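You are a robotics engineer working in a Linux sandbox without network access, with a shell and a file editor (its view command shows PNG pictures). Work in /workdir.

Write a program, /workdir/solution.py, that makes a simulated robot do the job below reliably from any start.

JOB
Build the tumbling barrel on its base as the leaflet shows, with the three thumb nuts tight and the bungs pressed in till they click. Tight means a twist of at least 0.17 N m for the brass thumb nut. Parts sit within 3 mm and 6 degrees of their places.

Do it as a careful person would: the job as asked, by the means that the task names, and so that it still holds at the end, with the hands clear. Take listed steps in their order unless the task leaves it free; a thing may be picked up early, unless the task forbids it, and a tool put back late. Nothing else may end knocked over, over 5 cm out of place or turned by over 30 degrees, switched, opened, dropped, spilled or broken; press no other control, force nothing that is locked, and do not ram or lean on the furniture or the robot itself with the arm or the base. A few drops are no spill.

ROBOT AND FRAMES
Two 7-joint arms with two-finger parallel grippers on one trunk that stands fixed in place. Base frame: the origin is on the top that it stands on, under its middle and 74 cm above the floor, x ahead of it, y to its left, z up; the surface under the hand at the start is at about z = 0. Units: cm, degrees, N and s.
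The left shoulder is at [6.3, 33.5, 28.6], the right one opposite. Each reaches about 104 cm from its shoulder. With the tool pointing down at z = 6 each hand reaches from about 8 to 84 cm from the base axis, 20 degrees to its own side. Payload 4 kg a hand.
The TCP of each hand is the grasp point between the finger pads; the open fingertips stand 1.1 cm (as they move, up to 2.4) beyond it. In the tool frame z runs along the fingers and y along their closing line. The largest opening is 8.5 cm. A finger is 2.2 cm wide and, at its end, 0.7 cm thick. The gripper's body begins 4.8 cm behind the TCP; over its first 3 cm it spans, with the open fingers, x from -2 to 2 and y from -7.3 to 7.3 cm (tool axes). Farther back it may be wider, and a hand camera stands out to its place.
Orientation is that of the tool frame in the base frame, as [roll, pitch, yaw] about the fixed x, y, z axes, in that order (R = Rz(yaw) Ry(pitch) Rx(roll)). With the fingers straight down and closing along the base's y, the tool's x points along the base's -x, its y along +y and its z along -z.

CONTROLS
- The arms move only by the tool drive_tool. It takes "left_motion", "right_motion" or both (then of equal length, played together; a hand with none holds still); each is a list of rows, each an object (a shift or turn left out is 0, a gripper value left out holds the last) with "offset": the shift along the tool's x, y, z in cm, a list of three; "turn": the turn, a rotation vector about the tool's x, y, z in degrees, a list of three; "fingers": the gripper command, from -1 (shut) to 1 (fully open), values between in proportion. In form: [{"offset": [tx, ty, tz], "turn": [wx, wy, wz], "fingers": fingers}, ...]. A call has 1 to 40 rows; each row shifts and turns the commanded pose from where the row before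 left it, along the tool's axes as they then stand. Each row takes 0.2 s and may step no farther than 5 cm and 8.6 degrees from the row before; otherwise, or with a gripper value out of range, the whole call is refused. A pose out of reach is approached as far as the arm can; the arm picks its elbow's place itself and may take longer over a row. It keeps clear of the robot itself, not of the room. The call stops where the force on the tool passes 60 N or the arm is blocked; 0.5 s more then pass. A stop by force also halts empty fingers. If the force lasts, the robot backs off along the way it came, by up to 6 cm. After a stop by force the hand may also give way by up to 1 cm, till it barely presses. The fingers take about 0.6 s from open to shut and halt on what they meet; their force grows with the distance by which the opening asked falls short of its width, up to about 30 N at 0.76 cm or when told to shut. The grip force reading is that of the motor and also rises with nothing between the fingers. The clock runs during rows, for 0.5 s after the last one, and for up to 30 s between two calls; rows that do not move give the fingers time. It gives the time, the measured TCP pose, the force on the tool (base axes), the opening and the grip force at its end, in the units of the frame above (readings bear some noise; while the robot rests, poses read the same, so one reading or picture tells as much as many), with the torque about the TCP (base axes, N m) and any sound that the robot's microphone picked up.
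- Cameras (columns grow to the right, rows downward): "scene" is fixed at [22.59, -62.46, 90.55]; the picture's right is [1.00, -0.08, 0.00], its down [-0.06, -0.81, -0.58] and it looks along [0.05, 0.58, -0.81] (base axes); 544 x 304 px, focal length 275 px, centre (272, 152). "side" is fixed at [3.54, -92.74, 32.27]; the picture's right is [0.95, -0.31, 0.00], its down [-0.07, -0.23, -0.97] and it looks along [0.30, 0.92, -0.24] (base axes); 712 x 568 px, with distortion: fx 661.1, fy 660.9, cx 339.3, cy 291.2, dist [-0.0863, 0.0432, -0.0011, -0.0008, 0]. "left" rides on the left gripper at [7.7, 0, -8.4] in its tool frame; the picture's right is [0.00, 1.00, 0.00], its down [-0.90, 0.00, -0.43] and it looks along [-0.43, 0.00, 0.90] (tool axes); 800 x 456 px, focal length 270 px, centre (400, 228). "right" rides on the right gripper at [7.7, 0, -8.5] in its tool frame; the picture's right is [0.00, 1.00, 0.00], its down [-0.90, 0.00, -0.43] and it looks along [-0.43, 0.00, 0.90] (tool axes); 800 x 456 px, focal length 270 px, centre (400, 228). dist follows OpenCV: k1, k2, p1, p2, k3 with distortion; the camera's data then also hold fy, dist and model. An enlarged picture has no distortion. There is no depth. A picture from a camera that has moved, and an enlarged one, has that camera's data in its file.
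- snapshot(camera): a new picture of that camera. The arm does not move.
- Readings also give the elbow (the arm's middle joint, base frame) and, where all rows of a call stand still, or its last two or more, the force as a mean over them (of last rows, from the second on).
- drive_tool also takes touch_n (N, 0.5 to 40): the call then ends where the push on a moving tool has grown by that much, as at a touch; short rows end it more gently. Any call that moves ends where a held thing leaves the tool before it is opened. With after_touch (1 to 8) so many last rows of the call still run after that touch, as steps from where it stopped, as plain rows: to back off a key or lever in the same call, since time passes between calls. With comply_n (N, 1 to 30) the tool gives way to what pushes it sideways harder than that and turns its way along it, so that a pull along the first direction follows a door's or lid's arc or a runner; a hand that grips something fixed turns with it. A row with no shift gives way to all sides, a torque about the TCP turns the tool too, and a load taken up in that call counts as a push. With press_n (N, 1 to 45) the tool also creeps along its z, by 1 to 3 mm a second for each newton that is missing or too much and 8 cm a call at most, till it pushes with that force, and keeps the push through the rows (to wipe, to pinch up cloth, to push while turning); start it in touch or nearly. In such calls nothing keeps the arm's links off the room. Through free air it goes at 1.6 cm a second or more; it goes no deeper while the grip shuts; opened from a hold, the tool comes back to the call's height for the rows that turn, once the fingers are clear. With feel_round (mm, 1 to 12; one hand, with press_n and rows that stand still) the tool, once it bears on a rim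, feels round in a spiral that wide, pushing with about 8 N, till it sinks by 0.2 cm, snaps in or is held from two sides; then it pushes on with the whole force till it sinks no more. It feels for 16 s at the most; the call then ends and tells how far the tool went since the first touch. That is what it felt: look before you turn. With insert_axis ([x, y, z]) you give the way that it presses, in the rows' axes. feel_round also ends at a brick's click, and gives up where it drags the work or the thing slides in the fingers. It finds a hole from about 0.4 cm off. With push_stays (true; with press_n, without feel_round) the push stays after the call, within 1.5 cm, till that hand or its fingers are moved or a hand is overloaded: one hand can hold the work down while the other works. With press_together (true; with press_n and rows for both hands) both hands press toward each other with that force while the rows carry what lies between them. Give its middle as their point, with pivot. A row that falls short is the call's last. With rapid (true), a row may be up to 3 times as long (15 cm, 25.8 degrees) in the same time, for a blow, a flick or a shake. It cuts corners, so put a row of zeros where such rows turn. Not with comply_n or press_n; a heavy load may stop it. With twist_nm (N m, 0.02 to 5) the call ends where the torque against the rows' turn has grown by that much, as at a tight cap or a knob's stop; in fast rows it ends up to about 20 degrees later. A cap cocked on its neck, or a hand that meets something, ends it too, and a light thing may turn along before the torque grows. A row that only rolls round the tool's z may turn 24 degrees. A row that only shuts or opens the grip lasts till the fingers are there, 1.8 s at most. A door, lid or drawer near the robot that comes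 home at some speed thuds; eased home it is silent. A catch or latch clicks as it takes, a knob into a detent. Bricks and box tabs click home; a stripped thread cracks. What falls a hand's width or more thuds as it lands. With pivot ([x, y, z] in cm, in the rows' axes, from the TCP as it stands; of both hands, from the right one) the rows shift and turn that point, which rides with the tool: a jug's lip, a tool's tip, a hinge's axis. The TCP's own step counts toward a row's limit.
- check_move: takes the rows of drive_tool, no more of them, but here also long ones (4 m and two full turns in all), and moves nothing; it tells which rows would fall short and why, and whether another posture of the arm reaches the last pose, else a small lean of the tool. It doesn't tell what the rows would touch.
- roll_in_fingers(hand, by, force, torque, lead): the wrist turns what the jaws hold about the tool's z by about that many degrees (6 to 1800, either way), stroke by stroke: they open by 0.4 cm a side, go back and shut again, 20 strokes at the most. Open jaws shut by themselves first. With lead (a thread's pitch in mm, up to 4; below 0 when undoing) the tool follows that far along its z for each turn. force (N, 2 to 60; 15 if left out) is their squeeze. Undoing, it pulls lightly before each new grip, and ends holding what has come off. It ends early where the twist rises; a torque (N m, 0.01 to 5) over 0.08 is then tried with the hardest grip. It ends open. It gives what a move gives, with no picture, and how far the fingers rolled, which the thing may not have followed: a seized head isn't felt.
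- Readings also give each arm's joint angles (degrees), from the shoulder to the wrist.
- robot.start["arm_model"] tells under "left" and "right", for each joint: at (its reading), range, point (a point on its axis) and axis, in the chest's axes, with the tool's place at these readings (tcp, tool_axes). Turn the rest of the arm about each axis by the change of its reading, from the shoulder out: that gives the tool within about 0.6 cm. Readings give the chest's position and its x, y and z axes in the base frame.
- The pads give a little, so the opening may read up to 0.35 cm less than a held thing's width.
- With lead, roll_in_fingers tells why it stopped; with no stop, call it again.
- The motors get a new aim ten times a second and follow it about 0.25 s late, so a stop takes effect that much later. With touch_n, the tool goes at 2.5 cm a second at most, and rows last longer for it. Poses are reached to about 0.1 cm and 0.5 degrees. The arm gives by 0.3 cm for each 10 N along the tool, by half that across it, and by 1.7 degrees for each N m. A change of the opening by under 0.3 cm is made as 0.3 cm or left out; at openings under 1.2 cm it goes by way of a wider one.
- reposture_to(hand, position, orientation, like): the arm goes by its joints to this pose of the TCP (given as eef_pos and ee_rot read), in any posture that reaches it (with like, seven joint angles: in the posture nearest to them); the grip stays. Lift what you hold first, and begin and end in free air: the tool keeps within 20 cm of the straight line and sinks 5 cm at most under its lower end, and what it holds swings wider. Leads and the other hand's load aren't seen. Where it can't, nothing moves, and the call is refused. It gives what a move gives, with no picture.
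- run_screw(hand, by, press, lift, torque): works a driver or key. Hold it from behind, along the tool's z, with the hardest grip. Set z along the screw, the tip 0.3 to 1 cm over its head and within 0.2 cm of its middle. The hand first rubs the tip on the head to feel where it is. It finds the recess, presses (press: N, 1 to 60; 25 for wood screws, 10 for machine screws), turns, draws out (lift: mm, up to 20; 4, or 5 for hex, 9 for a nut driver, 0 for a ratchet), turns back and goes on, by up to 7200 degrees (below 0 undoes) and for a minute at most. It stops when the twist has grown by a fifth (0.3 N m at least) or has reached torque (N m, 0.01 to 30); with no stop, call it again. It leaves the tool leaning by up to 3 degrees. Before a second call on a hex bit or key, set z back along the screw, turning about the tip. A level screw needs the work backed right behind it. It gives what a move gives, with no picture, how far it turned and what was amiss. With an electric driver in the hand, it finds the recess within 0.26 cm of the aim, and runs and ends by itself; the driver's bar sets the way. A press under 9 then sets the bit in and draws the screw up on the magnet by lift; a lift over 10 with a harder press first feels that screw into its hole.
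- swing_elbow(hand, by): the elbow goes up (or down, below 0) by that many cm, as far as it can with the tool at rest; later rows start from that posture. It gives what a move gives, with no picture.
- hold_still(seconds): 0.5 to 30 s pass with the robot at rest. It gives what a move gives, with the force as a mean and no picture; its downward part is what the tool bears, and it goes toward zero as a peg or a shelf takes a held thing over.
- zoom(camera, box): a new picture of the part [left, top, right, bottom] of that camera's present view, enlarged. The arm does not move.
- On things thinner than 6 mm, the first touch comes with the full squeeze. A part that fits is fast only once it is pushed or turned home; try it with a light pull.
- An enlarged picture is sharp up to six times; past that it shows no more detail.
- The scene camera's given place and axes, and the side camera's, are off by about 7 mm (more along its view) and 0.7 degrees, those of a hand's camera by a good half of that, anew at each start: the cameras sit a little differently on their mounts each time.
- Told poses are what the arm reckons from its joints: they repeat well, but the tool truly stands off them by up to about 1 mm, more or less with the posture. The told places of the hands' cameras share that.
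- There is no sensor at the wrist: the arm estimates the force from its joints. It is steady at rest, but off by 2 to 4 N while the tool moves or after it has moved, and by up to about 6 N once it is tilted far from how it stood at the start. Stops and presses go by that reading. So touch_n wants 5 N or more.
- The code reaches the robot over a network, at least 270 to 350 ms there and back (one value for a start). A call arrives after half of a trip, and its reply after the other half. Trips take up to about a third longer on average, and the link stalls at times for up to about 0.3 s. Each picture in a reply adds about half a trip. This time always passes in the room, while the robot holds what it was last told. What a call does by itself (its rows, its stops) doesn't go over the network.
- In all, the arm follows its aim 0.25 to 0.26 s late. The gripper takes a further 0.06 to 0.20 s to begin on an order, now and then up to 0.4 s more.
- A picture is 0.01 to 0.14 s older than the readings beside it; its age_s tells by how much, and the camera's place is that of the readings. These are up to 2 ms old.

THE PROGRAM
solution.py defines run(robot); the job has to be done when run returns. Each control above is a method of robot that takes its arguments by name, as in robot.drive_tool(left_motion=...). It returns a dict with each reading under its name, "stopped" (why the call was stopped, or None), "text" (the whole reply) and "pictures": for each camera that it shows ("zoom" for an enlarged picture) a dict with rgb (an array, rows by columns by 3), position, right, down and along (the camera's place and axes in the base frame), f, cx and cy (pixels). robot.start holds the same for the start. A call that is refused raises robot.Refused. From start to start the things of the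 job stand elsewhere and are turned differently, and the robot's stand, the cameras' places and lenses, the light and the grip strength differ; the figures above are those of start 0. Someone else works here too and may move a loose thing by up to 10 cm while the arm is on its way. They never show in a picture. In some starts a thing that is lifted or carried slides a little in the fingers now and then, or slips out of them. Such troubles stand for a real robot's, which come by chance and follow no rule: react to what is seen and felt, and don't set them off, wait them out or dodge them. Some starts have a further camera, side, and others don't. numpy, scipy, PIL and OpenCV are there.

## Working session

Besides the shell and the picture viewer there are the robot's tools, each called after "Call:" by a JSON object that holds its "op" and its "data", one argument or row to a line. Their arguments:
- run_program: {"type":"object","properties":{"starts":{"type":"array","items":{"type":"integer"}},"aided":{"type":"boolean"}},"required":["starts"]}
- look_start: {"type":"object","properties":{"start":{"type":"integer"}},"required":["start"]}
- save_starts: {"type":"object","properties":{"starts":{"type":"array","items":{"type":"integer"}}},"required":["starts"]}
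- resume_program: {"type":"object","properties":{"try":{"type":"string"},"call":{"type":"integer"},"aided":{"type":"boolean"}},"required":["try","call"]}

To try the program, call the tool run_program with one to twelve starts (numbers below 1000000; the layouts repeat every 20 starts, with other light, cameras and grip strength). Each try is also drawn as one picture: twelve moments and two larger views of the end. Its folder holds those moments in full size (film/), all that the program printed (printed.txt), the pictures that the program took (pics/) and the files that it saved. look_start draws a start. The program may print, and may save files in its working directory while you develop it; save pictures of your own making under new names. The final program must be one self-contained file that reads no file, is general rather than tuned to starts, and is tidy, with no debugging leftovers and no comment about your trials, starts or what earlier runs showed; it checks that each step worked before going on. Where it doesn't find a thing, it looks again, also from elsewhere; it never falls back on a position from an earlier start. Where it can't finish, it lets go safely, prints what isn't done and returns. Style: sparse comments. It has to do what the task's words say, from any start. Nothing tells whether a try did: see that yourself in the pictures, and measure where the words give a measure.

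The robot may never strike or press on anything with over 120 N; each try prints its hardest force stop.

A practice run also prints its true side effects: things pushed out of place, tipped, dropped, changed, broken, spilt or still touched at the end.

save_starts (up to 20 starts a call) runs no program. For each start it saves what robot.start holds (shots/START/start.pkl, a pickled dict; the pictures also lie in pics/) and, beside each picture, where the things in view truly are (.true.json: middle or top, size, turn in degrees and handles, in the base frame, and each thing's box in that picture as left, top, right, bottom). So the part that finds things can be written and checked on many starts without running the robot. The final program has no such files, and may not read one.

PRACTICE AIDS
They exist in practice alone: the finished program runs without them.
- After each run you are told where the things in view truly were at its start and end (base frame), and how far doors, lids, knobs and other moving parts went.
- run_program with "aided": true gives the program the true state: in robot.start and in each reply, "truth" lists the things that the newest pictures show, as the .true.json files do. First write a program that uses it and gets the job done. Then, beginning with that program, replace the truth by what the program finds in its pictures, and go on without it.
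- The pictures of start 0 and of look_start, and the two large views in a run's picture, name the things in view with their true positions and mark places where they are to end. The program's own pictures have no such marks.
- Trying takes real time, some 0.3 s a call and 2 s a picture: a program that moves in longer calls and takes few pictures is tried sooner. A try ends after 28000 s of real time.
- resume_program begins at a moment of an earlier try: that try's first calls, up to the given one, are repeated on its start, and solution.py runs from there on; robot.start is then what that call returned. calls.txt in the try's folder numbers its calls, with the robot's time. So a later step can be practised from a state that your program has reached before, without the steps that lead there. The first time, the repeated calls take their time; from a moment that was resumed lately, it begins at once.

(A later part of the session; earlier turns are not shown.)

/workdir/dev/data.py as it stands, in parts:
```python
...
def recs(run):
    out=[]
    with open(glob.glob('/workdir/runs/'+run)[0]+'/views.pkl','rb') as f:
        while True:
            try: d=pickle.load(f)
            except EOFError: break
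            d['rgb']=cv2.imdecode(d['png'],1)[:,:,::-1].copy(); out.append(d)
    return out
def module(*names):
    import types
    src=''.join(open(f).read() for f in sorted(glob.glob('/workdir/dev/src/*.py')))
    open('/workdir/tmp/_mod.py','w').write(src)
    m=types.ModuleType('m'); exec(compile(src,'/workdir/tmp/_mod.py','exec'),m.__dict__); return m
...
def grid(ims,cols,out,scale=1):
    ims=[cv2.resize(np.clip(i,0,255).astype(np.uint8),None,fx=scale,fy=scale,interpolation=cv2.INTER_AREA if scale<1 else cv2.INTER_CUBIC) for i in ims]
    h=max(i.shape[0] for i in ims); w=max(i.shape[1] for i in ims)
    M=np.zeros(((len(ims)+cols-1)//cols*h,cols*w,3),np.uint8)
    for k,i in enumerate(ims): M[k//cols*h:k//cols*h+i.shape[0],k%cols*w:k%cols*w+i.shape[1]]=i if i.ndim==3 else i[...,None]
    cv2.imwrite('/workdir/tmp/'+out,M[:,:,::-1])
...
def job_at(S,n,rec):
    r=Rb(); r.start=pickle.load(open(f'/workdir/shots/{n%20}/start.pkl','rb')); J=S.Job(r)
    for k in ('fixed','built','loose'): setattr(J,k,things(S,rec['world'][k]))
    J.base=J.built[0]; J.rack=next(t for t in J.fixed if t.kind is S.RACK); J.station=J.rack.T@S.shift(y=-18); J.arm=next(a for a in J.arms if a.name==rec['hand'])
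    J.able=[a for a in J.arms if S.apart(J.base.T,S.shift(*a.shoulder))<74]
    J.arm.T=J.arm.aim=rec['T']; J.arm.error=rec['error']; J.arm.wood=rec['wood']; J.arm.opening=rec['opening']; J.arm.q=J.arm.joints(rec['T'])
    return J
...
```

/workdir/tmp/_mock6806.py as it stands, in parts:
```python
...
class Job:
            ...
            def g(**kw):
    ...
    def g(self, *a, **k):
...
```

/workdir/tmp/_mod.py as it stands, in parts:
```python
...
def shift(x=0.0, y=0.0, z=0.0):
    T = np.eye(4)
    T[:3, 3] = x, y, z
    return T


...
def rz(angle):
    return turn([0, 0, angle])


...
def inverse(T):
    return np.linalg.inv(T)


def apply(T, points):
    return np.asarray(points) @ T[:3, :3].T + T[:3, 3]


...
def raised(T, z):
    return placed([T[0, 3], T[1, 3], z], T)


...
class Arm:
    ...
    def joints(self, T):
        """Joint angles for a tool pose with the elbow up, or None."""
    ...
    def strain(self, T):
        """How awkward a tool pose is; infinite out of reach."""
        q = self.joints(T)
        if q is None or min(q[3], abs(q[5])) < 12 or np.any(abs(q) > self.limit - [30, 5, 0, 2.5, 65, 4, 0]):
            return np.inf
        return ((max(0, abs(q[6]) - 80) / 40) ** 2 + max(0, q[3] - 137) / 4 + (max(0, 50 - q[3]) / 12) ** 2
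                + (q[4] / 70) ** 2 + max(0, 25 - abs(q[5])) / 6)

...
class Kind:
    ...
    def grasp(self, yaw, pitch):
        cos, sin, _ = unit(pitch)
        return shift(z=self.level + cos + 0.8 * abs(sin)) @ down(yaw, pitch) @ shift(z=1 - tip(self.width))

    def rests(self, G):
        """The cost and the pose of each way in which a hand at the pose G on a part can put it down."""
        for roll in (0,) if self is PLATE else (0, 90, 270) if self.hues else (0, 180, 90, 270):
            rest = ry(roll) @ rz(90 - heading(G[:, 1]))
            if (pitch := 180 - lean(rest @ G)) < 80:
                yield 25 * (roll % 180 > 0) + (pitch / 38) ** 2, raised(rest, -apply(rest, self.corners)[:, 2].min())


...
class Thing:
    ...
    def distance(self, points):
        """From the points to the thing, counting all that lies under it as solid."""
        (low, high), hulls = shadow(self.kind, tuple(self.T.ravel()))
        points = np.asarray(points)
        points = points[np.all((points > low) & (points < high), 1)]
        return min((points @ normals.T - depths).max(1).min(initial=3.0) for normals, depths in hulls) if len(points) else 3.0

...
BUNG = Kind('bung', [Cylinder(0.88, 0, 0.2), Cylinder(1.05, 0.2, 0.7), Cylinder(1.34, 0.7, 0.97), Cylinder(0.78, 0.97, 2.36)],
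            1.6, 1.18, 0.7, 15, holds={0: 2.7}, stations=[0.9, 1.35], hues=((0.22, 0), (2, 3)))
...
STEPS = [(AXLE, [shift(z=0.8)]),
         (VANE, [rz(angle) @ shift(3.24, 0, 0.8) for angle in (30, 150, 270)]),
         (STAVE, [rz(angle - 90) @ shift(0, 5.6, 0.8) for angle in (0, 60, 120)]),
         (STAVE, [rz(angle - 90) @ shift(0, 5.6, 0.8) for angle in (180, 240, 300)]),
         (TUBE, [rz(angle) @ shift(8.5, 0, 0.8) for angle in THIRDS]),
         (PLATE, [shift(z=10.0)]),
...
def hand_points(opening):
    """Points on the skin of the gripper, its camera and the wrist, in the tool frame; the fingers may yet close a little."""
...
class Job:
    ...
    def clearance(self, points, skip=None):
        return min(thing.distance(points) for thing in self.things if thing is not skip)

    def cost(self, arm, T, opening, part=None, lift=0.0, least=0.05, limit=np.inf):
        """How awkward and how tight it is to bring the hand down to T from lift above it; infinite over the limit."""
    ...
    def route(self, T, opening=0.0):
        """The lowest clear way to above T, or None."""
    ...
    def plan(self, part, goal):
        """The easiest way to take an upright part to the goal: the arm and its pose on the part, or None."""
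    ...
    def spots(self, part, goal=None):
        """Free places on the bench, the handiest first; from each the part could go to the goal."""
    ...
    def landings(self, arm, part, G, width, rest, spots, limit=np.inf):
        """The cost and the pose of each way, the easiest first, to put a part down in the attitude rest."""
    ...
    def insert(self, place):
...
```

```bash
cd /workdir; ls runs | tail -12; sed -n 470,600p runs/027_start60/log.txt | cut -c1-260
```

```text
mock_1
mock_10
mock_11
mock_13
mock_14
mock_16
mock_2
mock_3
mock_4
mock_5
mock_7
mock_9
    best [278] watch base 0.86 [0.86 0.81] [31.49  0.75  0.  ] yaw 0.0 lean 0.0 moved [-0.12  0.08  0.  ] 
    fit [278] watch rod 0.43 [31.63  9.27  0.  ] yaw -90.0 lean 0.0 moved [0.15 0.02 0.  ] 
  watch off [ 0.1   0.03 11.66] rot [-0.12 -0.24  0.23]
  #279 538 l drive 3 {'touch_n': 10} [31.54  8.76 20.77] [179.8  10.6 -89.8] F [-0.1 -0.2 -1.3] op 1.4 q [ 56  18   9 105   5  65  40]  
    best [280] watch tube 0.74 [0.74 0.59 0.75] [31.52  9.09 13.02] yaw -89.7 lean 0.5 moved [-0.   -0.02 -0.01] ERR [ 0.04  0.05 -0.08] tilt 1
    best [280] watch base 0.91 [0.91 0.97] [31.47  0.74  0.  ] yaw 0.1 lean 0.0 moved [-0.03 -0.01  0.  ] 
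    fit [280] watch rod 0.58 [31.56  9.5   0.  ] yaw -89.9 lean 0.0 moved [0.1  0.26 0.  ] 
  watch off [-0.03 -0.41 12.22] rot [0.51 0.14 0.2 ]
  #281 545 l drive 27 {'touch_n': 10} [31.35  9.27  8.51] [180.    9.8 -90.2] F [ 0.4  1.  -0.2] op 1.4 q [ 55  30   9 116   4  41  40] ['stopped in row 27 (left hand): the force on the tool changed by as much as was asked; the commanded pose now l'] stopped i
> settle [0.  8.5 0.8] yaw -90.0 lean 0.0 cpu 51
    best [282] watch tube 0.00 [0.] [31.39  9.51  0.78] yaw -90.2 lean 0.2 moved [0. 0. 0.] ERR [-0.01  0.02 -0.02] tilt 0
    best [282] watch base 0.00 [0. 0.] [31.47  0.74  0.  ] yaw 0.1 lean 0.0 moved [0. 0. 0.] 
    fit [282] watch rod 0.00 [31.46  9.24  0.  ] yaw -89.9 lean 0.0 moved [0. 0. 0.] 
  watch off [-0.16 -0.01 -0.04] rot [-0.38 -0.07 -0.26]
  #283 547 l drive 1  [31.39  9.17  8.5 ] [180.    9.7 -90.2] F [ 1.7  0.4 -1.5] op 2.08 q [ 55  30   9 116   3  41  40]  
> check tube [0.  8.5 0.8] yaw -90.0 lean 0.0 cpu 51
  #284 548 l drive 2  [31.35  9.2  10.51] [180.    9.7 -90.2] F [ 0.1  0.1 -0.1] op 2.08 q [ 55  27   9 115   4  45  40]  
  #285 549 l drive 2  [31.39  9.21 15.36] [-179.9    9.6  -90.2] F [ 0.8 -0.3 -1.4] op 2.08 q [ 55  22   8 112   4  53  40]  
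    best [286] check base 0.85 [0.85 0.84] [31.51  0.75  0.  ] yaw 0.0 lean 0.0 moved [0.04 0.02 0.  ] 
    fit [286] check tube 0.47 [31.46  9.22  0.8 ] yaw -90.0 lean 0.3 moved [-0.05 -0.03 -0.  ] 
  #287 551 l drive 2  [31.34  9.26 17.32] [-179.9    9.7  -90.2] F [ 1.9  0.  -1.4] op 2.08 q [ 55  20   8 110   5  57  40]  
  #288 552 l drive 1  [31.41  9.24 21.98] [-179.9    9.6  -90.2] F [ 1.5  0.7 -1.1] op 2.08 q [ 55  16   8 106   5  65  41]  
> examine tube [31.46  9.22  0.8 ] yaw -90.0 lean 0.3 cpu 51
  #289 555 l drive 7  [31.46  9.1  22.75] [ 179.7    0.  -120.3] F [ 1.6  0.9 -1.2] op 8.48 q [ 45  11   2 110  -1  59  78]  
  #291 561 l drive 22  [31.46  9.09 22.72] [179.9   0.3  29.9] F [ 1.2  0.  -0.4] op 8.48 q [ 62  11  23 111  -5  59 -67]  
    best [290, 292] examine tube 0.44 [0.32 0.44] [31.79  8.17  0.96] yaw -94.2 lean 0.3 moved [ 0.33 -1.05  0.16] 
  #293 565 l drive 11  [35.3   6.86 21.91] [179.6  20.1 -30.3] F [0.7 0.1 0.2] op 8.48 q [46 31 12 86 -8 84 -3]  
    best [290, 292, 294] examine tube 0.35 [0.35 0.31] [31.47  9.01  0.62] yaw -90.1 lean 0.6 moved [ 0.01 -0.21 -0.18] 
  #295 570 l drive 18  [31.48 13.52 21.93] [-179.7   20.1   90.2] F [ 1.6 -0.2  1.6] op 8.48 q [ 50   3  33 126 -28  49 -89]  
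    best [290, 292, 294, 296] examine tube 0.32 [0.32 0.33] [31.12  9.23  0.32] yaw -89.8 lean 1.6 moved [-0.34  0.01 -0.48] 
  -> examine False cpu 53
!!! check Setback it does not sit in its place
!!! insert Setback it does not sit in its place
> search tube [31.43  9.21  4.  ] cpu 53
  #297 578 l drive 30  [31.42  9.12 23.89] [ 179.9   -0.1 -120.2] F [ 0.5 -0.5 -0.4] op 8.48 q [ 51  10  10 109  -2  61  80]  
  #299 584 l drive 22  [31.42  9.09 23.91] [179.7   0.2  29.8] F [1.2 1.5 0.2] op 8.48 q [ 70  10  32 110  -7  61 -65]  
  #301 588 l drive 11  [37.37  5.71 22.8 ] [179.5  20.  -30.2] F [ 1.  -0.7  0.1] op 8.48 q [ 48  33  17  80 -10  88   0]  
  #303 593 l drive 18  [31.47 15.94 22.73] [-179.8   20.1   89.9] F [ 1.5 -0.7  0.1] op 8.48 q [ 52   1  39 126 -26  52 -87]  
    best [298, 300, 302, 304] search tube 0.63 [0.63 0.63 0.63 0.63 0.62 0.48 0.   0.34] [31.62 19.84  1.31] yaw 4.3 lean 90.6 moved [-0.04 -0.08  0.16] ERR [ 0.03  0.04 -0.04] tilt 90
> examine tube [31.62 19.84  1.31] yaw 4.3 lean 90.6 cpu 58
  #305 604 l drive 26  [31.88 14.73 13.94] [179.9   0.  -90.1] F [-0.8  0.3 -0.6] op 8.48 q [ 48  16  16 125  -7  40  63]  
  #307 609 l drive 22  [31.9  14.73 13.94] [-179.8    0.2   59.9] F [ 0.  -0.3 -0.7] op 8.48 q [ 71  20  46 125 -21  43 -71]  
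    best [306, 308] examine tube 0.70 [0.7 0.7] [31.65 19.81  1.35] yaw 4.5 lean 90.8 moved [ 0.03 -0.03  0.04] ERR [ 0.04  0.02 -0.02] tilt 90
  -> examine True cpu 59
> restage tube [32.23  9.83  1.21] yaw 93.4 lean 89.2 [31.51  9.25  0.8 ] yaw 90.0 lean 0.0 cpu 59
> take tube [32.23  9.83  1.21] yaw 93.4 lean 89.2 left [-2.22  0.    1.68] yaw -0.0 lean 105.0   cpu 64
  #310 619 l drive 7  [32.09 11.36  6.86] [-179.6   14.3   93.2] F [ 0.8 -0.5  0.2] op 2.52 q [ 49  28  27 134 -63  28 -60]  
    fit [311] take tube 0.72 [32.24  9.87  1.22] yaw 93.4 lean 89.2 moved [0.01 0.05 0.01] ERR [ 0.05  0.06 -0.  ] tilt 90
  #312 622 l drive 8 {'touch_n': 10} [32.1  11.62  3.43] [179.9  14.4  93.7] F [ 0.4 -1.   0.9] op 2.52 q [ 43  33  20 136 -80  23 -43]  
    fit [313] take tube 0.76 [32.25  9.9   1.24] yaw 93.4 lean 89.1 moved [0.   0.02 0.02] ERR [0.05 0.09 0.02] tilt 90
  #314 624 l drive 1  [32.09 11.54  3.47] [179.7  14.   93.6] F [ 0.2 -0.8  0.4] op 1.36 q [ 44  33  20 136 -79  23 -44]  
  #315 626 l drive 4  [32.1  11.58  6.01] [179.7  14.   93.6] F [ 0.2  0.2 -0.6] op 1.36 q [ 47  29  25 135 -67  26 -56]  
> put_down  cpu 64
  #316 634 l drive 24  [16.29  0.48 18.94] [179.5  15.1 -60.4] F [-0.3  1.4 -0.4] op 1.36 q [ 78  23  12 103  -7  69  -3]  
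    best [317] put_down tube 0.71 [0.71 0.7  0.77] [15.48  1.93 16.8 ] yaw 171.8 lean 90.4 moved [ 0.03 -0.05  0.01] ERR [ 0.05 -0.12  0.07] tilt 91
  #318 642 l drive 32 {'touch_n': 6} [16.42  0.58  3.54] [-179.9   14.6  -59.6] F [ 0.9 -1.1 -0.6] op 1.36 q [ 76  40  10 112 -12  44   1]  
    best [319] put_down tube 0.76 [0.76 0.76 0.74] [15.62  1.98  1.4 ] yaw -27.7 lean 89.7 moved [ 0.04 -0.06  0.02] ERR [ 0.04 -0.03  0.13] tilt 91
  #320 644 l drive 4 {'touch_n': 6} [16.38  0.51  2.86] [179.7  14.9 -60.2] F [ 0.4 -0.2  1.3] op 1.36 q [ 76  40   9 112 -12  43   2] ['stopped in row 4 (left hand): the force on the tool changed by as much as was asked; the commanded pose now li'] stopped in
  #321 646 l drive 1  [16.36  0.52  2.87] [-180.    15.1  -60.1] F [ 0.5 -0.7  0. ] op 2.08 q [ 76  41   9 112 -12  44   2]  
  #322 647 l drive 2  [16.34  0.54  4.89] [179.9  15.  -60.1] F [ 1.1 -0.2 -1.7] op 2.08 q [ 76  38  10 112 -11  46   1]  
  #323 648 l drive 4  [16.35  0.64 22.04] [179.9  15.  -60.1] F [-0.3  0.1  1. ] op 2.08 q [ 79  21  13 100  -6  74  -4]  
  -> restage True cpu 67
> examine tube [15.55  1.94  0.69] yaw -139.3 lean 89.9 cpu 67
  #324 653 l drive 14  [18.09 -2.43 13.43] [-180.    -0.4 -150.3] F [ 0.7  0.  -0.1] op 8.52 q [ 67  23  -5 115   2  43  77]  
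  #326 659 l drive 22  [18.11 -2.45 13.47] [179.8   0.   -0.4] F [2.  0.5 0. ] op 8.52 q [ 94  24  30 116 -17  44 -53]  
    best [325, 327] examine tube 0.67 [0.67 0.67] [15.53  2.05  0.65] yaw 51.4 lean 90.3 moved [-0.02  0.11 -0.04] ERR [ 0.02  0.02 -0.08] tilt 90
  -> examine True cpu 68
> restage tube [20.51 -6.62  0.59] yaw 119.9 lean 89.7 [31.51  9.25  0.8 ] yaw 90.0 lean 0.0 cpu 68
> take tube [20.51 -6.62  0.59] yaw 119.9 lean 89.7 right [-1.73  0.    9.72] yaw -0.0 lean 135.0   cpu 70
  #329 669 l drive 25  [31.67 69.05 35.24] [179.9   0.2  54.8] F [ 0.4  0.3 -0.2] op 8.52 q [-19  23  55  78 -19  89  18]  
  #330 670 l drive 1  [31.16 69.08 35.53] [179.9   0.2  54.8] F [ 0.6 -0.6  0.4] op 8.52 q [-20  23  55  78 -18  89  18]  
  #331 674 l repos 0  [31.25 68.99 35.6 ] [-179.9   -0.1   55.1] F [ 0.1 -0.5  0. ] op 8.52 q [-54  17   1  77   0  86   0]  
  #332 682 r drive 27  [15.61  1.64  5.25] [-179.9   44.8  120. ] F [-0.4 -0.6  3.4] op 2.44 q [ 76  60 -28  87  37  88   1]  
  #333 683 r drive 1  [15.66  1.84  5.65] [-179.9   44.7  120. ] F [ 0.2 -0.5  2. ] op 2.44 q [ 76  59 -28  86  37  88   1]  
    fit [334] take tube 0.86 [20.46 -6.56  0.6 ] yaw 120.0 lean 89.8 moved [-0.06  0.06  0.01] ERR [-0.03  0.08 -0.09] tilt 90
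  #335 686 r drive 8 {'touch_n': 10} [15.59  1.89  2.47] [180.   44.9 120. ] F [ 0.1 -1.6  6. ] op 2.44 q [ 76  63 -28  86  39  86  -1]  
    fit [336] take tube 0.76 [20.52 -6.69  0.62] yaw 120.2 lean 89.9 moved [ 0.07 -0.12  0.02] ERR [ 0.04 -0.05 -0.07] tilt 90
  #337 688 r drive 2 {'touch_n': 10} [15.62  1.88  2.47] [-180.    44.8  119.5] F [-2.9  0.   8.1] op 2.48 q [ 76  63 -28  86  39  86  -1]  
    fit [338] take tube 0.81 [20.52 -6.67  0.63] yaw -60.0 lean 90.0 moved [-0.    0.01  0.  ] ERR [ 0.03 -0.03 -0.08] tilt 90
  #339 690 r drive 2 {'touch_n': 10} [15.64  1.89  2.46] [-179.9   45.1  120.1] F [-1.4  0.5 11.1] op 2.44 q [ 76  63 -28  86  39  86   0]  
    fit [340] take tube 0.83 [20.51 -6.67  0.62] yaw -60.0 lean 90.0 moved [-0.01 -0.   -0.  ] ERR [ 0.03 -0.04 -0.08] tilt 90
  #341 692 r drive 1  [15.67  1.84  2.49] [180.   45.5 120. ] F [-3.4 -0.4 10.1] op 1.36 q [ 76  64 -28  85  39  86   0]  
  #342 694 r drive 4  [15.69  1.68  4.66] [-180.    45.4  120. ] F [-0.4 -0.3  1. ] op 1.36 q [ 75  61 -28  86  38  88   0]  
> put_down  cpu 71
  #343 699 r drive 23  [26.99 18.84 20.64] [148.2  17.8  74.2] F [ 0.  -0.3  1.5] op 1.36 q [ 77  55 -17  50  41 102 -11] ['right hand out of reach, approached as far as the arm can: row 11 (row 11: the arm would meet the other arm; s'] 
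!!! put_down Setback the arm was held up
!!! restage Setback the arm was held up
> insert [0.  8.5 0.8] yaw 90.0 lean 0.0 cpu 72
  #344 700 r drive 19  [26.95 18.76 20.56] [148.2  17.8  74.2] F [ 0.1 -0.5  1.5] op 1.36 q [ 77  55 -17  50  40 101 -12] ['right hand out of reach, approached as far as the arm can: row 1 (row 1: the arm would meet the other arm; sho'] 
!!! insert Setback the arm was held up
> insert [0.  8.5 0.8] yaw 90.0 lean 0.0 cpu 73
  #345 701 r drive 18  [26.96 18.76 20.57] [148.2  17.8  74.2] F [-0.1 -0.9  1.6] op 1.36 q [ 77  55 -17  50  40 101 -12] ['right hand out of reach, approached as far as the arm can: row 1 (row 1: the arm would meet the other arm; sho'] 
!!! insert Setback the arm was held up
> insert [0.  8.5 0.8] yaw 90.0 lean 0.0 cpu 73
  #346 703 r drive 19  [26.95 18.76 20.57] [148.2  17.8  74.2] F [ 0.1 -0.9  1.5] op 1.36 q [ 77  55 -17  50  40 101 -12] ['right hand out of reach, approached as far as the arm can: row 1 (row 1: the arm would meet the other arm; sho'] 
!!! insert Setback the arm was held up
> put_down  cpu 74
  #347 705 r drive 20  [26.95 18.76 20.57] [148.2  17.8  74.2] F [ 0.2 -0.8  1.5] op 1.36 q [ 77  55 -17  50  40 101 -12] ['right hand out of reach, approached as far as the arm can: row 1 (row 1: the arm would meet the other arm; sho'] 
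!!! put_down Setback the arm was held up
> put_down  cpu 75
  #348 708 r drive 20  [26.95 18.76 20.57] [148.2  17.8  74.2] F [ 0.2 -0.8  1.6] op 1.36 q [ 77  55 -17  50  40 101 -12] ['right hand out of reach, approached as far as the arm can: row 1 (row 1: the arm would meet the other arm; sho'] 
!!! put_down Setback the arm was held up
> put_down  cpu 76
  #349 710 r drive 20  [26.96 18.76 20.57] [148.2  17.8  74.2] F [ 0.3 -0.9  1.7] op 1.36 q [ 77  55 -17  50  40 101 -12] ['right hand out of reach, approached as far as the arm can: row 1 (row 1: the arm would meet the other arm; sho'] 
!!! put_down Setback the arm was held up
> put_down  cpu 77
  #350 712 r drive 20  [26.96 18.76 20.57] [148.2  17.8  74.2] F [ 0.2 -0.9  1.3] op 1.36 q [ 77  55 -17  50  40 101 -12] ['right hand out of reach, approached as far as the arm can: row 1 (row 1: the arm would meet the other arm; sho'] 
!!! put_down Setback the arm was held up
> put_down  cpu 79
  #351 714 r drive 20  [26.95 18.76 20.57] [148.2  17.8  74.2] F [ 0.2 -0.7  1.5] op 1.36 q [ 77  55 -17  50  40 101 -12] ['right hand out of reach, approached as far as the arm can: row 1 (row 1: the arm would meet the other arm; sho'] 
!!! put_down Setback the arm was held up
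> put_down  cpu 80
  #352 717 r drive 20  [26.95 18.76 20.57] [148.2  17.8  74.2] F [ 0.1 -0.8  1.5] op 1.36 q [ 77  55 -17  50  40 101 -12] ['right hand out of reach, approached as far as the arm can: row 1 (row 1: the arm would meet the other arm; sho'] 
!!! put_down Setback the arm was held up
> put_down  cpu 82
  #353 719 r drive 20  [26.95 18.76 20.57] [148.2  17.8  74.2] F [ 0.1 -0.7  1.7] op 1.36 q [ 77  55 -17  50  40 101 -12] ['right hand out of reach, approached as far as the arm can: row 1 (row 1: the arm would meet the other arm; sho'] 
!!! put_down Setback the arm was held up
> put_down  cpu 83
  #354 722 r drive 20  [26.96 18.76 20.57] [148.2  17.8  74.2] F [-0.1 -0.8  1.6] op 1.36 q [ 77  55 -17  50  40 101 -12] ['right hand out of reach, approached as far as the arm can: row 1 (row 1: the arm would meet the other arm; sho'] 
!!! put_down Setback the arm was held up
> put_down  cpu 84
  #355 724 r drive 20  [26.95 18.76 20.57] [148.2  17.8  74.2] F [ 0.1 -1.   1.6] op 1.36 q [ 77  55 -17  50  40 101 -12] ['right hand out of reach, approached as far as the arm can: row 1 (row 1: the arm would meet the other arm; sho'] 
!!! put_down Setback the arm was held up
> put_down  cpu 86
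  #356 726 r drive 20  [26.95 18.76 20.57] [148.2  17.8  74.2] F [ 0.2 -0.8  1.7] op 1.36 q [ 77  55 -17  50  40 101 -12] ['right hand out of reach, approached as far as the arm can: row 1 (row 1: the arm would meet the other arm; sho'] 
!!! put_down Setback the arm was held up
> put_down  cpu 87
  #357 729 r drive 20  [26.95 18.76 20.57] [148.2  17.8  74.2] F [ 0.2 -0.9  1.6] op 1.36 q [ 77  55 -17  50  40 101 -12] ['right hand out of reach, approached as far as the arm can: row 1 (row 1: the arm would meet the other arm; sho'] 
!!! put_down Setback the arm was held up
> put_down  cpu 88
  #358 731 r drive 20  [26.96 18.76 20.57] [148.2  17.8  74.2] F [ 0.1 -0.9  1.6] op 1.36 q [ 77  55 -17  50  40 101 -12] ['right hand out of reach, approached as far as the arm can: row 1 (row 1: the arm would meet the other arm; sho'] 
```

```bash
cd /workdir; grep -n 'mount bung' runs/027_start63/log.txt; L=$(grep -n 'mount bung' runs/027_start63/log.txt | tail -1 | cut -d: -f1); sed -n "$L,$((L+50))p" runs/027_start63/log.txt | cut -c1-230; cat dev/p3.py
```

```text
661:===== mount bung [ 0.   3.6 10.9] yaw 90.0 lean 0.0 cpu 71
698:===== mount bung [-3.12 -1.8  10.9 ] yaw -150.0 lean 0.0 cpu 76
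737:===== mount bung [ 3.12 -1.8  10.9 ] yaw -30.0 lean 0.0 cpu 80
===== mount bung [ 3.12 -1.8  10.9 ] yaw -30.0 lean 0.0 cpu 80
> examine bung [ 45.17 -12.79   0.  ] yaw 0.0 lean 0.0 cpu 80
  #483 1484 r drive 11  [ 45.16 -12.84  10.73] [179.8   0.1 -30. ] F [-0.7 -0.9 -1.3] op 8.51 q [ 38  32  16 104 -12  45 -46]  
  #485 1492 r drive 28  [ 45.15 -12.77  10.73] [-179.9    0.   149.8] F [-2.1  2.6 -1.1] op 8.51 q [ 11  35 -24 103  19  46 105]  
    best [484, 486] examine bung 0.81 [0.81 0.81 0.81 0.39 0.42] [ 44.75 -12.94  -0.11] yaw -0.0 lean 0.0 moved [-0.42 -0.15 -0.11] ERR [ 0.05  0.06 -0.13] tilt 0
  -> examine True cpu 81
> restage bung [ 44.75 -12.94  -0.11] yaw -80.2 lean 0.0 [ 34.38 -11.88  10.9 ] yaw -29.9 lean 0.0 cpu 82
> take bung [ 44.75 -12.94  -0.11] yaw -80.2 lean 0.0 right [0.36 0.1  2.7 ] yaw 15.0 lean 165.0   cpu 84
  #488 1505 r drive 33  [ 44.87 -13.26   7.01] [-180.    15.2  -65.2] F [-0.3  1.2 -2.4] op 3.76 q [ 26  37  15 107 -35  45 -53]  
    fit [489] take bung 0.75 [ 44.72 -12.97  -0.1 ] yaw -80.2 lean 0.0 moved [-0.03 -0.03  0.  ] ERR [ 0.02  0.03 -0.12] tilt 0
  #490 1508 r drive 10 {'touch_n': 10} [ 44.89 -13.34   2.52] [-179.9   15.2  -65.2] F [ 0.7 -0.3 -0.5] op 3.76 q [ 24  43  12 108 -38  39 -48]  
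    fit [491] take bung 0.73 [ 44.73 -12.94  -0.09] yaw -80.2 lean 0.1 moved [0.01 0.02 0.01] ERR [ 0.03  0.06 -0.11] tilt 0
  #492 1511 r drive 1  [ 44.88 -13.28   2.63] [179.8  14.8 -65.4] F [ 1.2  0.  -1.6] op 2.68 q [ 25  42  12 108 -38  39 -49]  
  #493 1512 r drive 4  [ 44.85 -13.32   5.08] [179.8  14.8 -65.4] F [-1.5  1.3 -1.8] op 2.68 q [ 26  40  14 108 -36  42 -52]  
> put_down  cpu 85
!!! put_down Setback there is no room to put it down
!!! restage Setback there is no room to put it down
  #494 1514 r drive 3  [ 44.84 -13.28   7.12] [179.8  14.8 -65.4] F [-0.4 -0.3 -3. ] op 2.68 q [ 27  37  15 107 -34  45 -54]  
  #495 1516 r drive 4  [ 44.88 -13.35  21.9 ] [179.8  14.8 -65.4] F [ 0.5  1.2 -2.7] op 2.68 q [ 30  24  20  97 -24  67 -66]  
> insert [ 3.12 -1.8  10.9 ] yaw -30.0 lean 0.0 cpu 86
> put_down  cpu 87
!!! put_down Setback there is no room to put it down
!!! insert Setback there is no room to put it down
> insert [ 3.12 -1.8  10.9 ] yaw -30.0 lean 0.0 cpu 87
> put_down  cpu 88
!!! put_down Setback there is no room to put it down
!!! insert Setback there is no room to put it down
> insert [ 3.12 -1.8  10.9 ] yaw -30.0 lean 0.0 cpu 88
> put_down  cpu 89
!!! put_down Setback there is no room to put it down
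!!! insert Setback there is no room to put it down
> put_down  cpu 89
!!! put_down Setback there is no room to put it down
> put_down  cpu 90
!!! put_down Setback there is no room to put it down
> put_down  cpu 90
!!! put_down Setback there is no room to put it down
> put_down  cpu 90
!!! put_down Setback there is no room to put it down
> put_down  cpu 91
!!! put_down Setback there is no room to put it down
> put_down  cpu 91
!!! put_down Setback there is no room to put it down
> put_down  cpu 92
!!! put_down Setback there is no room to put it down
> put_down  cpu 92
!!! put_down Setback there is no room to put it down
> put_down  cpu 93
!!! put_down Setback there is no room to put it down
> put_down  cpu 93
!!! put_down Setback there is no room to put it down
import sys; sys.path.insert(0,'/workdir/dev')
from data import *
S=module(); R={d['call']:d for d in recs('mock_3')}
J=job_at(S,3,R[398]); vs=[S.View(J.arm,R[c]) for c in (398,400,402,404)]
print([t for t in R[398]['truth'] if t['name']=='nut'])
for k in (2,3,4): print(S.crossing(S.NUT,vs[:k],np.array([46.29,-31.23,.75])))
T=S.shift(46.43,-31.45,1.25)@S.along(np.array([-.37,.93,0]))@S.shift(z=-.75)
print(S.fit(S.Thing(S.NUT,T),vs[:2],S.SNUG,J.things))
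grid([draw(v,[S.Thing(S.NUT,T)]) for v in vs],2,'a.png',.7)
J=job_at(S,3,R[415]); part=[p for p in J.loose if p.kind is S.NUT and S.lean(p.T)>50][0]; goal=J.base.T@S.STEPS[6][1][0]
sp=J.spots(part,goal); print(np.array([s[:2,3] for s in sp]))
for cost,Rr,w,rest in J.pinches(part)[:10]:
    for arm in J.able:
        F=part.T@S.shift(z=.95)@Rr; T=S.shift(z=abs(F[2,2])+.8*abs(F[2,0])-.55)@F@S.shift(z=1-S.tip(w)); P=S.apply(T,S.hand_points(w+1.1))
        print('%.1f'%cost,w,arm.name,'lean %.0f'%S.lean(T),'low %.2f'%P[:,2].min(),'strain %.1f %.1f'%(arm.strain(T),arm.strain(S.shift(z=12)@T)),[(t.kind.name,round(float(t.distance(P)),2)) for t in J.things if t.distance(P)<.5], len(list(J.landings(arm,part,S.inverse(part.T)@T,w,rest,sp))))
```

```bash
cd /workdir; L=$(grep -n 'grip failed' runs/027_start62/log.txt | head -1 | cut -d: -f1); sed -n "$((L-22)),$((L+62))p" runs/027_start62/log.txt | cut -c1-200
```

```text
  #465 1445 r drive 1  [ 31.54 -61.31  14.43] [-179.8   -4.2 -106. ] F [0.8 1.  0. ] op 2.24 q [-25  22  27 116  -9  42 -50]  
> check bung [ 0.   3.6 10.9] yaw -105.0 lean 0.0 cpu 80
  #466 1447 r drive 2  [ 31.53 -61.28  16.39] [-179.7   -4.2 -106. ] F [-0.4 -0.4 -0.5] op 2.24 q [-24  20  28 114  -8  46 -51]  
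  #467 1448 r drive 1  [ 31.55 -61.33  17.66] [-179.7   -4.2 -106. ] F [ 0.5 -0.3  0.5] op 2.24 q [-23  18  28 113  -7  48 -51]  
    best [468] check plate 0.61 [0.61 0.6 ] [ 31.37 -65.09   9.99] yaw 118.6 lean 0.0 moved [-0.03  0.01  0.  ] ERR [-0.13  0.01 -0.01] tilt 0
    fit [468] check bung 0.77 [ 31.42 -61.51  10.89] yaw -106.4 lean 0.1 moved [-0.04 -0.02 -0.01] 
  #469 1450 r drive 2  [ 31.47 -61.27  19.58] [-179.7   -4.2 -106. ] F [-0.4 -0.7 -0.8] op 2.24 q [-22  17  29 111  -6  52 -52]  
  #470 1451 r drive 1  [ 31.5  -61.27  21.99] [-179.7   -4.2 -106. ] F [ 0.2 -0.4  0.1] op 2.24 q [-22  14  29 109  -4  56 -54]  
===== mount bung [-3.12 -1.8  10.9 ] yaw -150.0 lean 0.0 cpu 81
> examine bung [ 45.54 -92.6    0.  ] yaw 0.0 lean 0.0 cpu 81
  #471 1454 r drive 10  [ 43.96 -89.8   10.12] [-180.   -19.9  -60. ] F [-0.7  0.8 -0.3] op 8.53 q [-50  49  11  75 -11  37   4]  
  #473 1460 r drive 18  [ 42.29 -92.55  10.12] [ 179.8   20.  -180. ] F [-0.7  0.3 -0.2] op 8.53 q [-57  59  26  54 -44  68 -94]  
    best [472, 474] examine bung 0.62 [0.6  0.62 0.66 0.37 0.31] [ 45.75 -92.98  -0.02] yaw 0.0 lean 0.0 moved [ 0.21 -0.38 -0.02] ERR [-0.05 -0.08 -0.04] tilt 0
  -> examine True cpu 82
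> restage bung [ 45.75 -92.98  -0.02] yaw -74.2 lean 0.0 [ 28.21 -66.81  10.9 ] yaw -151.4 lean 0.0 cpu 82
> take bung [ 45.75 -92.98  -0.02] yaw -74.2 lean 0.0 right [-0.32 -0.18  3.57] yaw 30.0 lean 165.0   cpu 83
  #476 1468 r drive 20  [ 45.45 -92.66   7.14] [-179.9  -14.9  -44.3] F [ 1.6 -0.4  0. ] op 3.84 q [-55  58   7  59 -12  50  21]  
    fit [477] take bung 0.80 [ 45.77 -93.    -0.02] yaw -74.2 lean 0.1 moved [ 0.02 -0.02 -0.  ] ERR [-0.02 -0.1  -0.04] tilt 0
  #478 1472 r drive 9 {'touch_n': 10} [ 45.54 -92.7    3.46] [-179.9  -14.9  -44.3] F [ 0.6 -0.4  0. ] op 3.84 q [-56  61   6  60 -13  46  21]  
    fit [479] take bung 0.74 [ 45.79 -92.99  -0.03] yaw -74.3 lean 0.1 moved [ 0.01  0.01 -0.01] ERR [-0.01 -0.09 -0.05] tilt 0
  #480 1474 r drive 1  [ 45.58 -92.75   3.63] [-179.9  -15.1  -44.3] F [ 1.1 -0.4  1.7] op 1.55 q [-56  60   6  60 -13  46  21]  
  #481 1475 r drive 1  [ 45.56 -92.73   3.45] [-179.9  -15.   -44.3] F [ 0.4  0.1 -0.3] op 3.84 q [-56  61   6  60 -13  46  21]  
!!! take Setback the grip failed
!!! restage Setback the grip failed
  #482 1476 r drive 2  [ 45.55 -92.75   5.56] [180.  -15.1 -44.3] F [ 1.3  0.  -0.6] op 3.84 q [-55  59   6  59 -12  48  21]  
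  #483 1478 r drive 4  [ 45.53 -92.71  21.93] [-179.9  -15.   -44.3] F [ 0.8 -0.7 -0.4] op 3.84 q [-55  51   8  46 -11  70  18]  
> examine bung [ 45.79 -92.99  -0.03] yaw -74.3 lean 0.1 cpu 84
  #484 1480 r drive 5  [ 44.1  -90.24   9.97] [-179.8  -20.1  -59.9] F [ 1.5  1.1 -0.3] op 8.48 q [-50  49  12  74 -13  38   5]  
  #486 1485 r drive 18  [ 42.53 -92.98  10.05] [179.9  20.  180. ] F [ 0.8  0.6 -0.5] op 8.48 q [-57  60  27  53 -45  69 -94]  
    best [485, 487] examine bung 0.61 [0.61 0.61 0.65 0.36 0.35] [ 45.75 -93.02  -0.03] yaw -0.0 lean 0.0 moved [-0.04 -0.02  0.  ] ERR [-0.05 -0.02 -0.05] tilt 0
  -> examine True cpu 85
> restage bung [ 45.75 -93.02  -0.03] yaw -84.2 lean 0.0 [ 28.21 -66.81  10.9 ] yaw -151.4 lean 0.0 cpu 85
> take bung [ 45.75 -93.02  -0.03] yaw -84.2 lean 0.0 right [-0.18 -0.32  3.57] yaw 60.0 lean 165.0   cpu 86
  #489 1495 r drive 23  [ 45.34 -92.83   7.15] [-179.8  -14.9  -24.2] F [0.4 0.4 0.2] op 3.79 q [-60  60   2  54 -13  55  43]  
    fit [490] take bung 0.77 [ 45.8  -93.02  -0.03] yaw -84.2 lean 0.1 moved [0.05 0.   0.  ] ERR [-0.   -0.02 -0.05] tilt 0
  #491 1498 r drive 9 {'touch_n': 10} [ 45.49 -92.88   3.52] [179.6 -15.1 -24.1] F [ 0.8 -0.2  0.5] op 3.79 q [-59  62   3  56 -14  50  44]  
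    fit [492] take bung 0.77 [ 45.81 -93.04  -0.03] yaw -84.2 lean 0.2 moved [ 0.02 -0.02 -0.  ] ERR [ 0.02 -0.04 -0.05] tilt 0
  #493 1501 r drive 1  [ 45.51 -92.9    3.63] [179.6 -15.2 -24.1] F [ 0.6 -0.1  2. ] op 1.55 q [-59  62   3  56 -14  50  44]  
  #494 1502 r drive 1  [ 45.5  -92.89   3.54] [179.7 -15.1 -24.1] F [ 0.5 -0.6 -0.1] op 3.84 q [-59  62   3  56 -14  50  44]  
!!! take Setback the grip failed
!!! restage Setback the grip failed
  #495 1503 r drive 3  [ 45.46 -92.9    5.55] [179.7 -15.1 -24.1] F [ 1.3 -0.2 -0.8] op 3.84 q [-59  61   3  55 -14  52  44]  
  #496 1505 r drive 4  [ 45.52 -92.82  21.96] [179.7 -15.  -24.2] F [ 0.9  1.2 -1.7] op 3.84 q [-59  53   4  41 -13  74  39]  
> examine bung [ 45.81 -93.04  -0.03] yaw -84.2 lean 0.2 cpu 87
  #497 1508 r drive 7  [ 44.17 -90.25  10.07] [-179.8  -19.9  -59.9] F [ 0.2 -1.1 -0.1] op 8.53 q [-48  49  15  74 -16  38   7]  
  #499 1512 r drive 18  [ 42.53 -93.01   9.99] [-179.9   19.8 -179.8] F [ 0.4 -0.1 -0.3] op 8.53 q [-56  60  29  53 -47  70 -93]  
    best [498, 500] examine bung 0.65 [0.65 0.62 0.66 0.37 0.39] [ 45.78 -92.98  -0.05] yaw -84.3 lean 2.2 moved [-0.04  0.05 -0.02] ERR [-0.02  0.07 -0.07] tilt 0
  -> examine True cpu 88
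> restage bung [ 45.78 -92.98  -0.05] yaw -89.6 lean 2.2 [ 28.21 -66.81  10.9 ] yaw -151.4 lean 0.0 cpu 88
> take bung [ 45.78 -92.98  -0.05] yaw -89.6 lean 2.2 right [-0.34 -0.18  3.33] yaw 30.0 lean 165.0   cpu 89
  #502 1520 r drive 18  [ 45.6  -92.89   7.42] [-179.1  -13.5  -59.5] F [0.5 0.1 1.6] op 3.84 q [-50  59  17  56 -19  54   7]  
  #503 1522 r drive 1  [ 45.52 -92.63   6.97] [-178.7  -12.6  -60.2] F [-1.2 -0.2 -0.4] op 3.84 q [-50  60  17  56 -19  54   7]  
    fit [504] take bung 0.73 [ 45.78 -93.04  -0.05] yaw -89.6 lean 2.1 moved [-0.   -0.05 -0.  ] ERR [-0.02  0.02 -0.07] tilt 0
  #505 1525 r drive 9 {'touch_n': 10} [ 45.63 -92.75   3.33] [-178.6  -13.1  -59.8] F [0.  0.  0.5] op 3.84 q [-50  62  16  57 -20  50   8]  
    fit [506] take bung 0.76 [ 45.78 -93.06  -0.05] yaw -89.5 lean 2.0 moved [ 0.   -0.02 -0.  ] ERR [-0.02  0.   -0.07] tilt 0
  #507 1527 r drive 1  [ 45.63 -92.83   3.58] [-179.1  -13.4  -59.6] F [0.2 0.7 3.6] op 1.55 q [-50  62  17  58 -20  50   8]  
  #508 1528 r drive 1  [ 45.58 -92.76   3.26] [-179.1  -13.3  -59.6] F [-0.2  1.3 -0.7] op 3.84 q [-50  62  17  58 -20  49   8]  
!!! take Setback the grip failed
!!! restage Setback the grip failed
  #509 1530 r drive 2  [ 45.57 -92.79   5.29] [-179.1  -13.3  -59.6] F [ 0.2  0.1 -0.9] op 3.84 q [-50  60  17  57 -19  51   8]  
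  #510 1531 r drive 4  [ 45.62 -92.87  21.68] [-179.1  -13.3  -59.6] F [ 0.5 -0.3 -1.7] op 3.84 q [-51  53  19  43 -16  73   4]  
> examine bung [ 45.78 -93.06  -0.05] yaw -89.5 lean 2.0 cpu 90
  #511 1534 r drive 5  [ 44.12 -90.15   9.87] [-179.7  -19.6  -60.3] F [0.2 0.6 0.4] op 8.48 q [-46  50  19  74 -21  40  10]  
  #512 1535 r drive 1  [ 44.19 -90.37  10.12] [180.  -20.2 -60.2] F [-0.1  0.4 -0.3] op 8.48 q [-46  50  19  74 -21  39  10]  
  #514 1540 r drive 18  [ 42.59 -93.11  10.08] [-179.7   19.9 -179.9] F [ 0.1 -0.8  1. ] op 8.48 q [-54  61  32  53 -50  71 -92]  
    best [513, 515] examine bung 0.67 [0.67 0.6  0.67 0.37 0.34] [ 45.87 -93.19  -0.07] yaw -89.6 lean 2.5 moved [ 0.1  -0.14 -0.02] ERR [-0.01 -0.04 -0.09] tilt 0
  -> examine True cpu 91
> restage bung [ 45.87 -93.19  -0.07] yaw -74.6 lean 2.5 [ 28.21 -66.81  10.9 ] yaw -151.4 lean 0.0 cpu 91
> take bung [ 45.87 -93.19  -0.07] yaw -74.6 lean 2.5 right [-0.38  0.    3.07] yaw -0.0 lean 165.0   cpu 92
  #517 1547 r drive 16  [ 45.89 -93.1    7.62] [-179.8  -12.8  -74.7] F [-0.1  0.3  0.9] op 3.77 q [-45  61  27  53 -23  58  -8]  
  #518 1548 r drive 1  [ 45.76 -92.88   6.83] [179.8 -12.1 -74.8] F [ 0.6  0.4 -0.7] op 3.77 q [-45  62  27  52 -23  58  -9]  
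    fit [519] take bung 0.74 [ 45.86 -93.24  -0.07] yaw -74.7 lean 2.4 moved [-0.01 -0.05 -0.  ] ERR [-0.02 -0.09 -0.09] tilt 0
  #520 1552 r drive 9 {'touch_n': 10} [ 45.72 -92.92   2.94] [179.6 -12.8 -74.2] F [ 0.1 -0.1  0. ] op 3.77 q [-45  64  26  55 -23  53  -8]  
    fit [521] take bung 0.76 [ 45.87 -93.22  -0.07] yaw -74.7 lean 2.4 moved [0.01 0.02 0.  ] ERR [-0.02 -0.07 -0.09] tilt 0
  #522 1554 r drive 2 {'touch_n': 10} [ 45.92 -92.95   3.03] [-179.9  -12.5  -74.8] F [0.5 0.4 0. ] op 3.77 q [-45  65  26  54 -24  53  -8]  
    fit [523] take bung 0.82 [ 45.89 -93.26  -0.07] yaw -74.7 lean 2.3 moved [ 0.02 -0.04  0.  ] ERR [ 0.   -0.11 -0.09] tilt 0
  #524 1556 r drive 1  [ 45.93 -92.95   3.05] [-179.9  -12.6  -74.8] F [0.5 0.4 0.3] op 2.67 q [-45  65  26  54 -24  53  -8]  
  #525 1558 r drive 4  [ 45.91 -93.04   5.61] [-179.9  -12.6  -74.8] F [-0.6  0.8 -0.6] op 2.67 q [-45  63  26  53 -23  56  -9]  
  #526 1558 r drive 1  [ 46.05 -93.1    5.95] [-179.2  -12.7  -75. ] F [-1.1  0.3 -0.8] op 2.67 q [-45  62  26  53 -23  56  -8]  
> put_down  cpu 93
  #527 1561 r drive 6  [ 31.24 -90.57   6.98] [180.  -14.8 -60.1] F [ 0.3  0.1 -1. ] op 2.67 q [-58  48  17  83 -24  38  25]  
    best [528] put_down bung 0.70 [0.7  0.7  0.71] [ 31.45 -90.92   3.91] yaw -60.1 lean 0.1 moved [-0.02 -0.02  0.  ] ERR [-0.05 -0.02 -0.11] tilt 3
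  #529 1564 r drive 8 {'touch_n': 6} [ 31.32 -90.7    3.74] [-179.9  -14.8  -60.1] F [-0.4  0.8  0.4] op 2.67 q [-59  51  15  84 -25  34  26]  
    best [530] put_down bung 0.73 [0.73 0.73 0.73] [ 31.46 -91.04   0.69] yaw -60.1 lean 0.1 moved [-0.02 -0.02 -0.  ] ERR [-0.04 -0.04 -0.03] tilt 3
  #531 1566 r drive 4 {'touch_n': 6} [ 31.42 -90.64   3.06] [-179.9  -14.7  -60.1] F [0.2 0.  0.2] op 2.67 q [-59  52  15  84 -25  33  26] ['stopped in row 4 (right hand): the force on the tool change
```

```bash
cd /workdir; cat > dev/p4.py <<'E'
import sys; sys.path.insert(0,'/workdir/dev')
from data import *
S=module(); R={d['call']:d for d in recs('027_start63')}
J=job_at(S,63,R[487]); part=[p for p in J.loose if p.kind is S.BUNG]
print([(p.kind.name,p.T[:3,3]) for p in J.loose]); part=part[0]
goal=J.base.T@S.STEPS[7][1][2]
print('plan',J.plan(part,goal))
for arm in J.able:
    G=S.BUNG.grasp(0,0)
    print(arm.name,[round(float(J.cost(arm,part.T@S.rz(a)@G,3.1,part,S.CARRY)),1) for a in S.BUNG.turns])
    print(arm.name,[round(float(J.clearance(S.apply(part.T@S.rz(a)@G,S.hand_points(3.1)),part)),1) for a in S.BUNG.turns])
sp=J.spots(part,goal); print(np.array([s[:2,3] for s in sp]))
T=R[491]['T']; G=S.inverse(part.T)@T; arm=J.arm
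J.loose.remove(part); arm.holds=[S.inverse(G)]; arm.load=S.Thing(S.BUNG,arm.holds[0]); arm.T=arm.aim=S.shift(z=2.5)@T; arm.opening=2.68; arm.q=arm.joints(arm.T)
for z in (5,22):
  arm.T=arm.aim=S.raised(T,z)
  for c,rest in S.BUNG.rests(G):
    L=list(J.landings(arm,arm.load,G,arm.opening,rest,sp)); print(c,len(L))
    print([bool(J.route(S.shift(z=2)@g@G)) for _,g in L[:12]])
grid([R[c]['rgb'] for c in (484,487,489,491)],2,'a.png',.7)
E
python3 dev/p4.py
```

```text
[('bung', array([ 44.75, -12.94,  -0.11]))]
plan None
right [inf, inf, inf, inf, inf, inf, inf, inf, inf, inf, inf, inf, inf, inf, inf, inf, inf, inf, inf, inf, inf, inf, inf, inf]
right [-2.4, -1.6, -0.7, -0.7, -0.5, -0.8, -0.5, -0.7, -1.5, -2.3, -2.4, -2.4, -2.4, -1.6, -0.7, -0.7, -0.2, -0.7, -1.0, -0.9, -1.5, -2.3, -2.4, -2.4]
left [inf, inf, inf, inf, inf, inf, inf, inf, inf, inf, inf, inf, inf, inf, inf, inf, inf, inf, inf, inf, inf, inf, inf, inf]
left [-2.4, -1.6, -0.7, -0.7, -0.5, -0.8, -0.5, -0.7, -1.5, -2.3, -2.4, -2.4, -2.4, -1.6, -0.7, -0.7, -0.2, -0.7, -1.0, -0.9, -1.5, -2.3, -2.4, -2.4]
[[ 51.58 -39.95]
 [ 59.58 -39.95]
 [ 51.58 -47.95]
 [ 59.58 -47.95]
 [ 43.59 -55.96]
 [ 51.59 -55.95]
 [ 35.59 -55.96]]
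0.15972629745770786 0
[]
28.876057810287172 0
[]
0.15972629745770786 0
[]
28.876057810287172 0
[]
```

```bash
cd /workdir; cat >> dev/p4.py <<'E'
for c,rest in S.BUNG.rests(G):
    for spot in sp[:2]:
        for yaw in range(0,360,60):
            g=spot@S.rz(yaw)@rest; T=g@G; P=S.apply(T,S.hand_points(min(arm.opening+.8,8.5)))
            print('%.1f'%c,'strain %.1f'%arm.strain(T),'low %.2f'%P[:,2].min(),'part %.2f'%S.Thing(S.BUNG,g).distance(P),'clear %.2f'%J.clearance(P))
E
python3 dev/p4.py | tail -24
```

```text
0.2 strain inf low 0.01 part 0.37 clear 2.21
0.2 strain 0.2 low 0.01 part 0.37 clear 3.00
0.2 strain 0.0 low 0.01 part 0.37 clear 3.00
0.2 strain 0.0 low 0.01 part 0.37 clear 2.25
0.2 strain 0.1 low 0.00 part 0.38 clear -2.49
0.2 strain 0.6 low 0.01 part 0.37 clear 1.72
0.2 strain 5.8 low 0.00 part 0.37 clear 2.15
0.2 strain 0.1 low 0.00 part 0.38 clear 3.00
0.2 strain 0.0 low 0.00 part 0.37 clear -0.09
0.2 strain 0.0 low -0.00 part 0.38 clear -4.00
0.2 strain 0.0 low -0.00 part 0.38 clear -3.40
0.2 strain 0.3 low -0.00 part 0.37 clear -1.99
28.9 strain inf low -1.45 part 0.36 clear -11.03
28.9 strain 3.4 low -1.44 part 0.35 clear -8.08
28.9 strain 6.8 low -1.43 part 0.35 clear -6.28
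28.9 strain inf low -1.43 part 0.36 clear -0.29
28.9 strain 6.0 low -1.45 part 0.35 clear -0.29
28.9 strain inf low -1.45 part 0.35 clear -3.99
28.9 strain inf low -1.46 part 0.35 clear -11.12
28.9 strain inf low -1.45 part 0.34 clear -11.00
28.9 strain 7.3 low -1.44 part 0.35 clear -4.64
28.9 strain inf low -1.44 part 0.36 clear 0.33
28.9 strain 5.1 low -1.45 part 0.36 clear 3.00
28.9 strain inf low -1.46 part 0.36 clear -11.12
```

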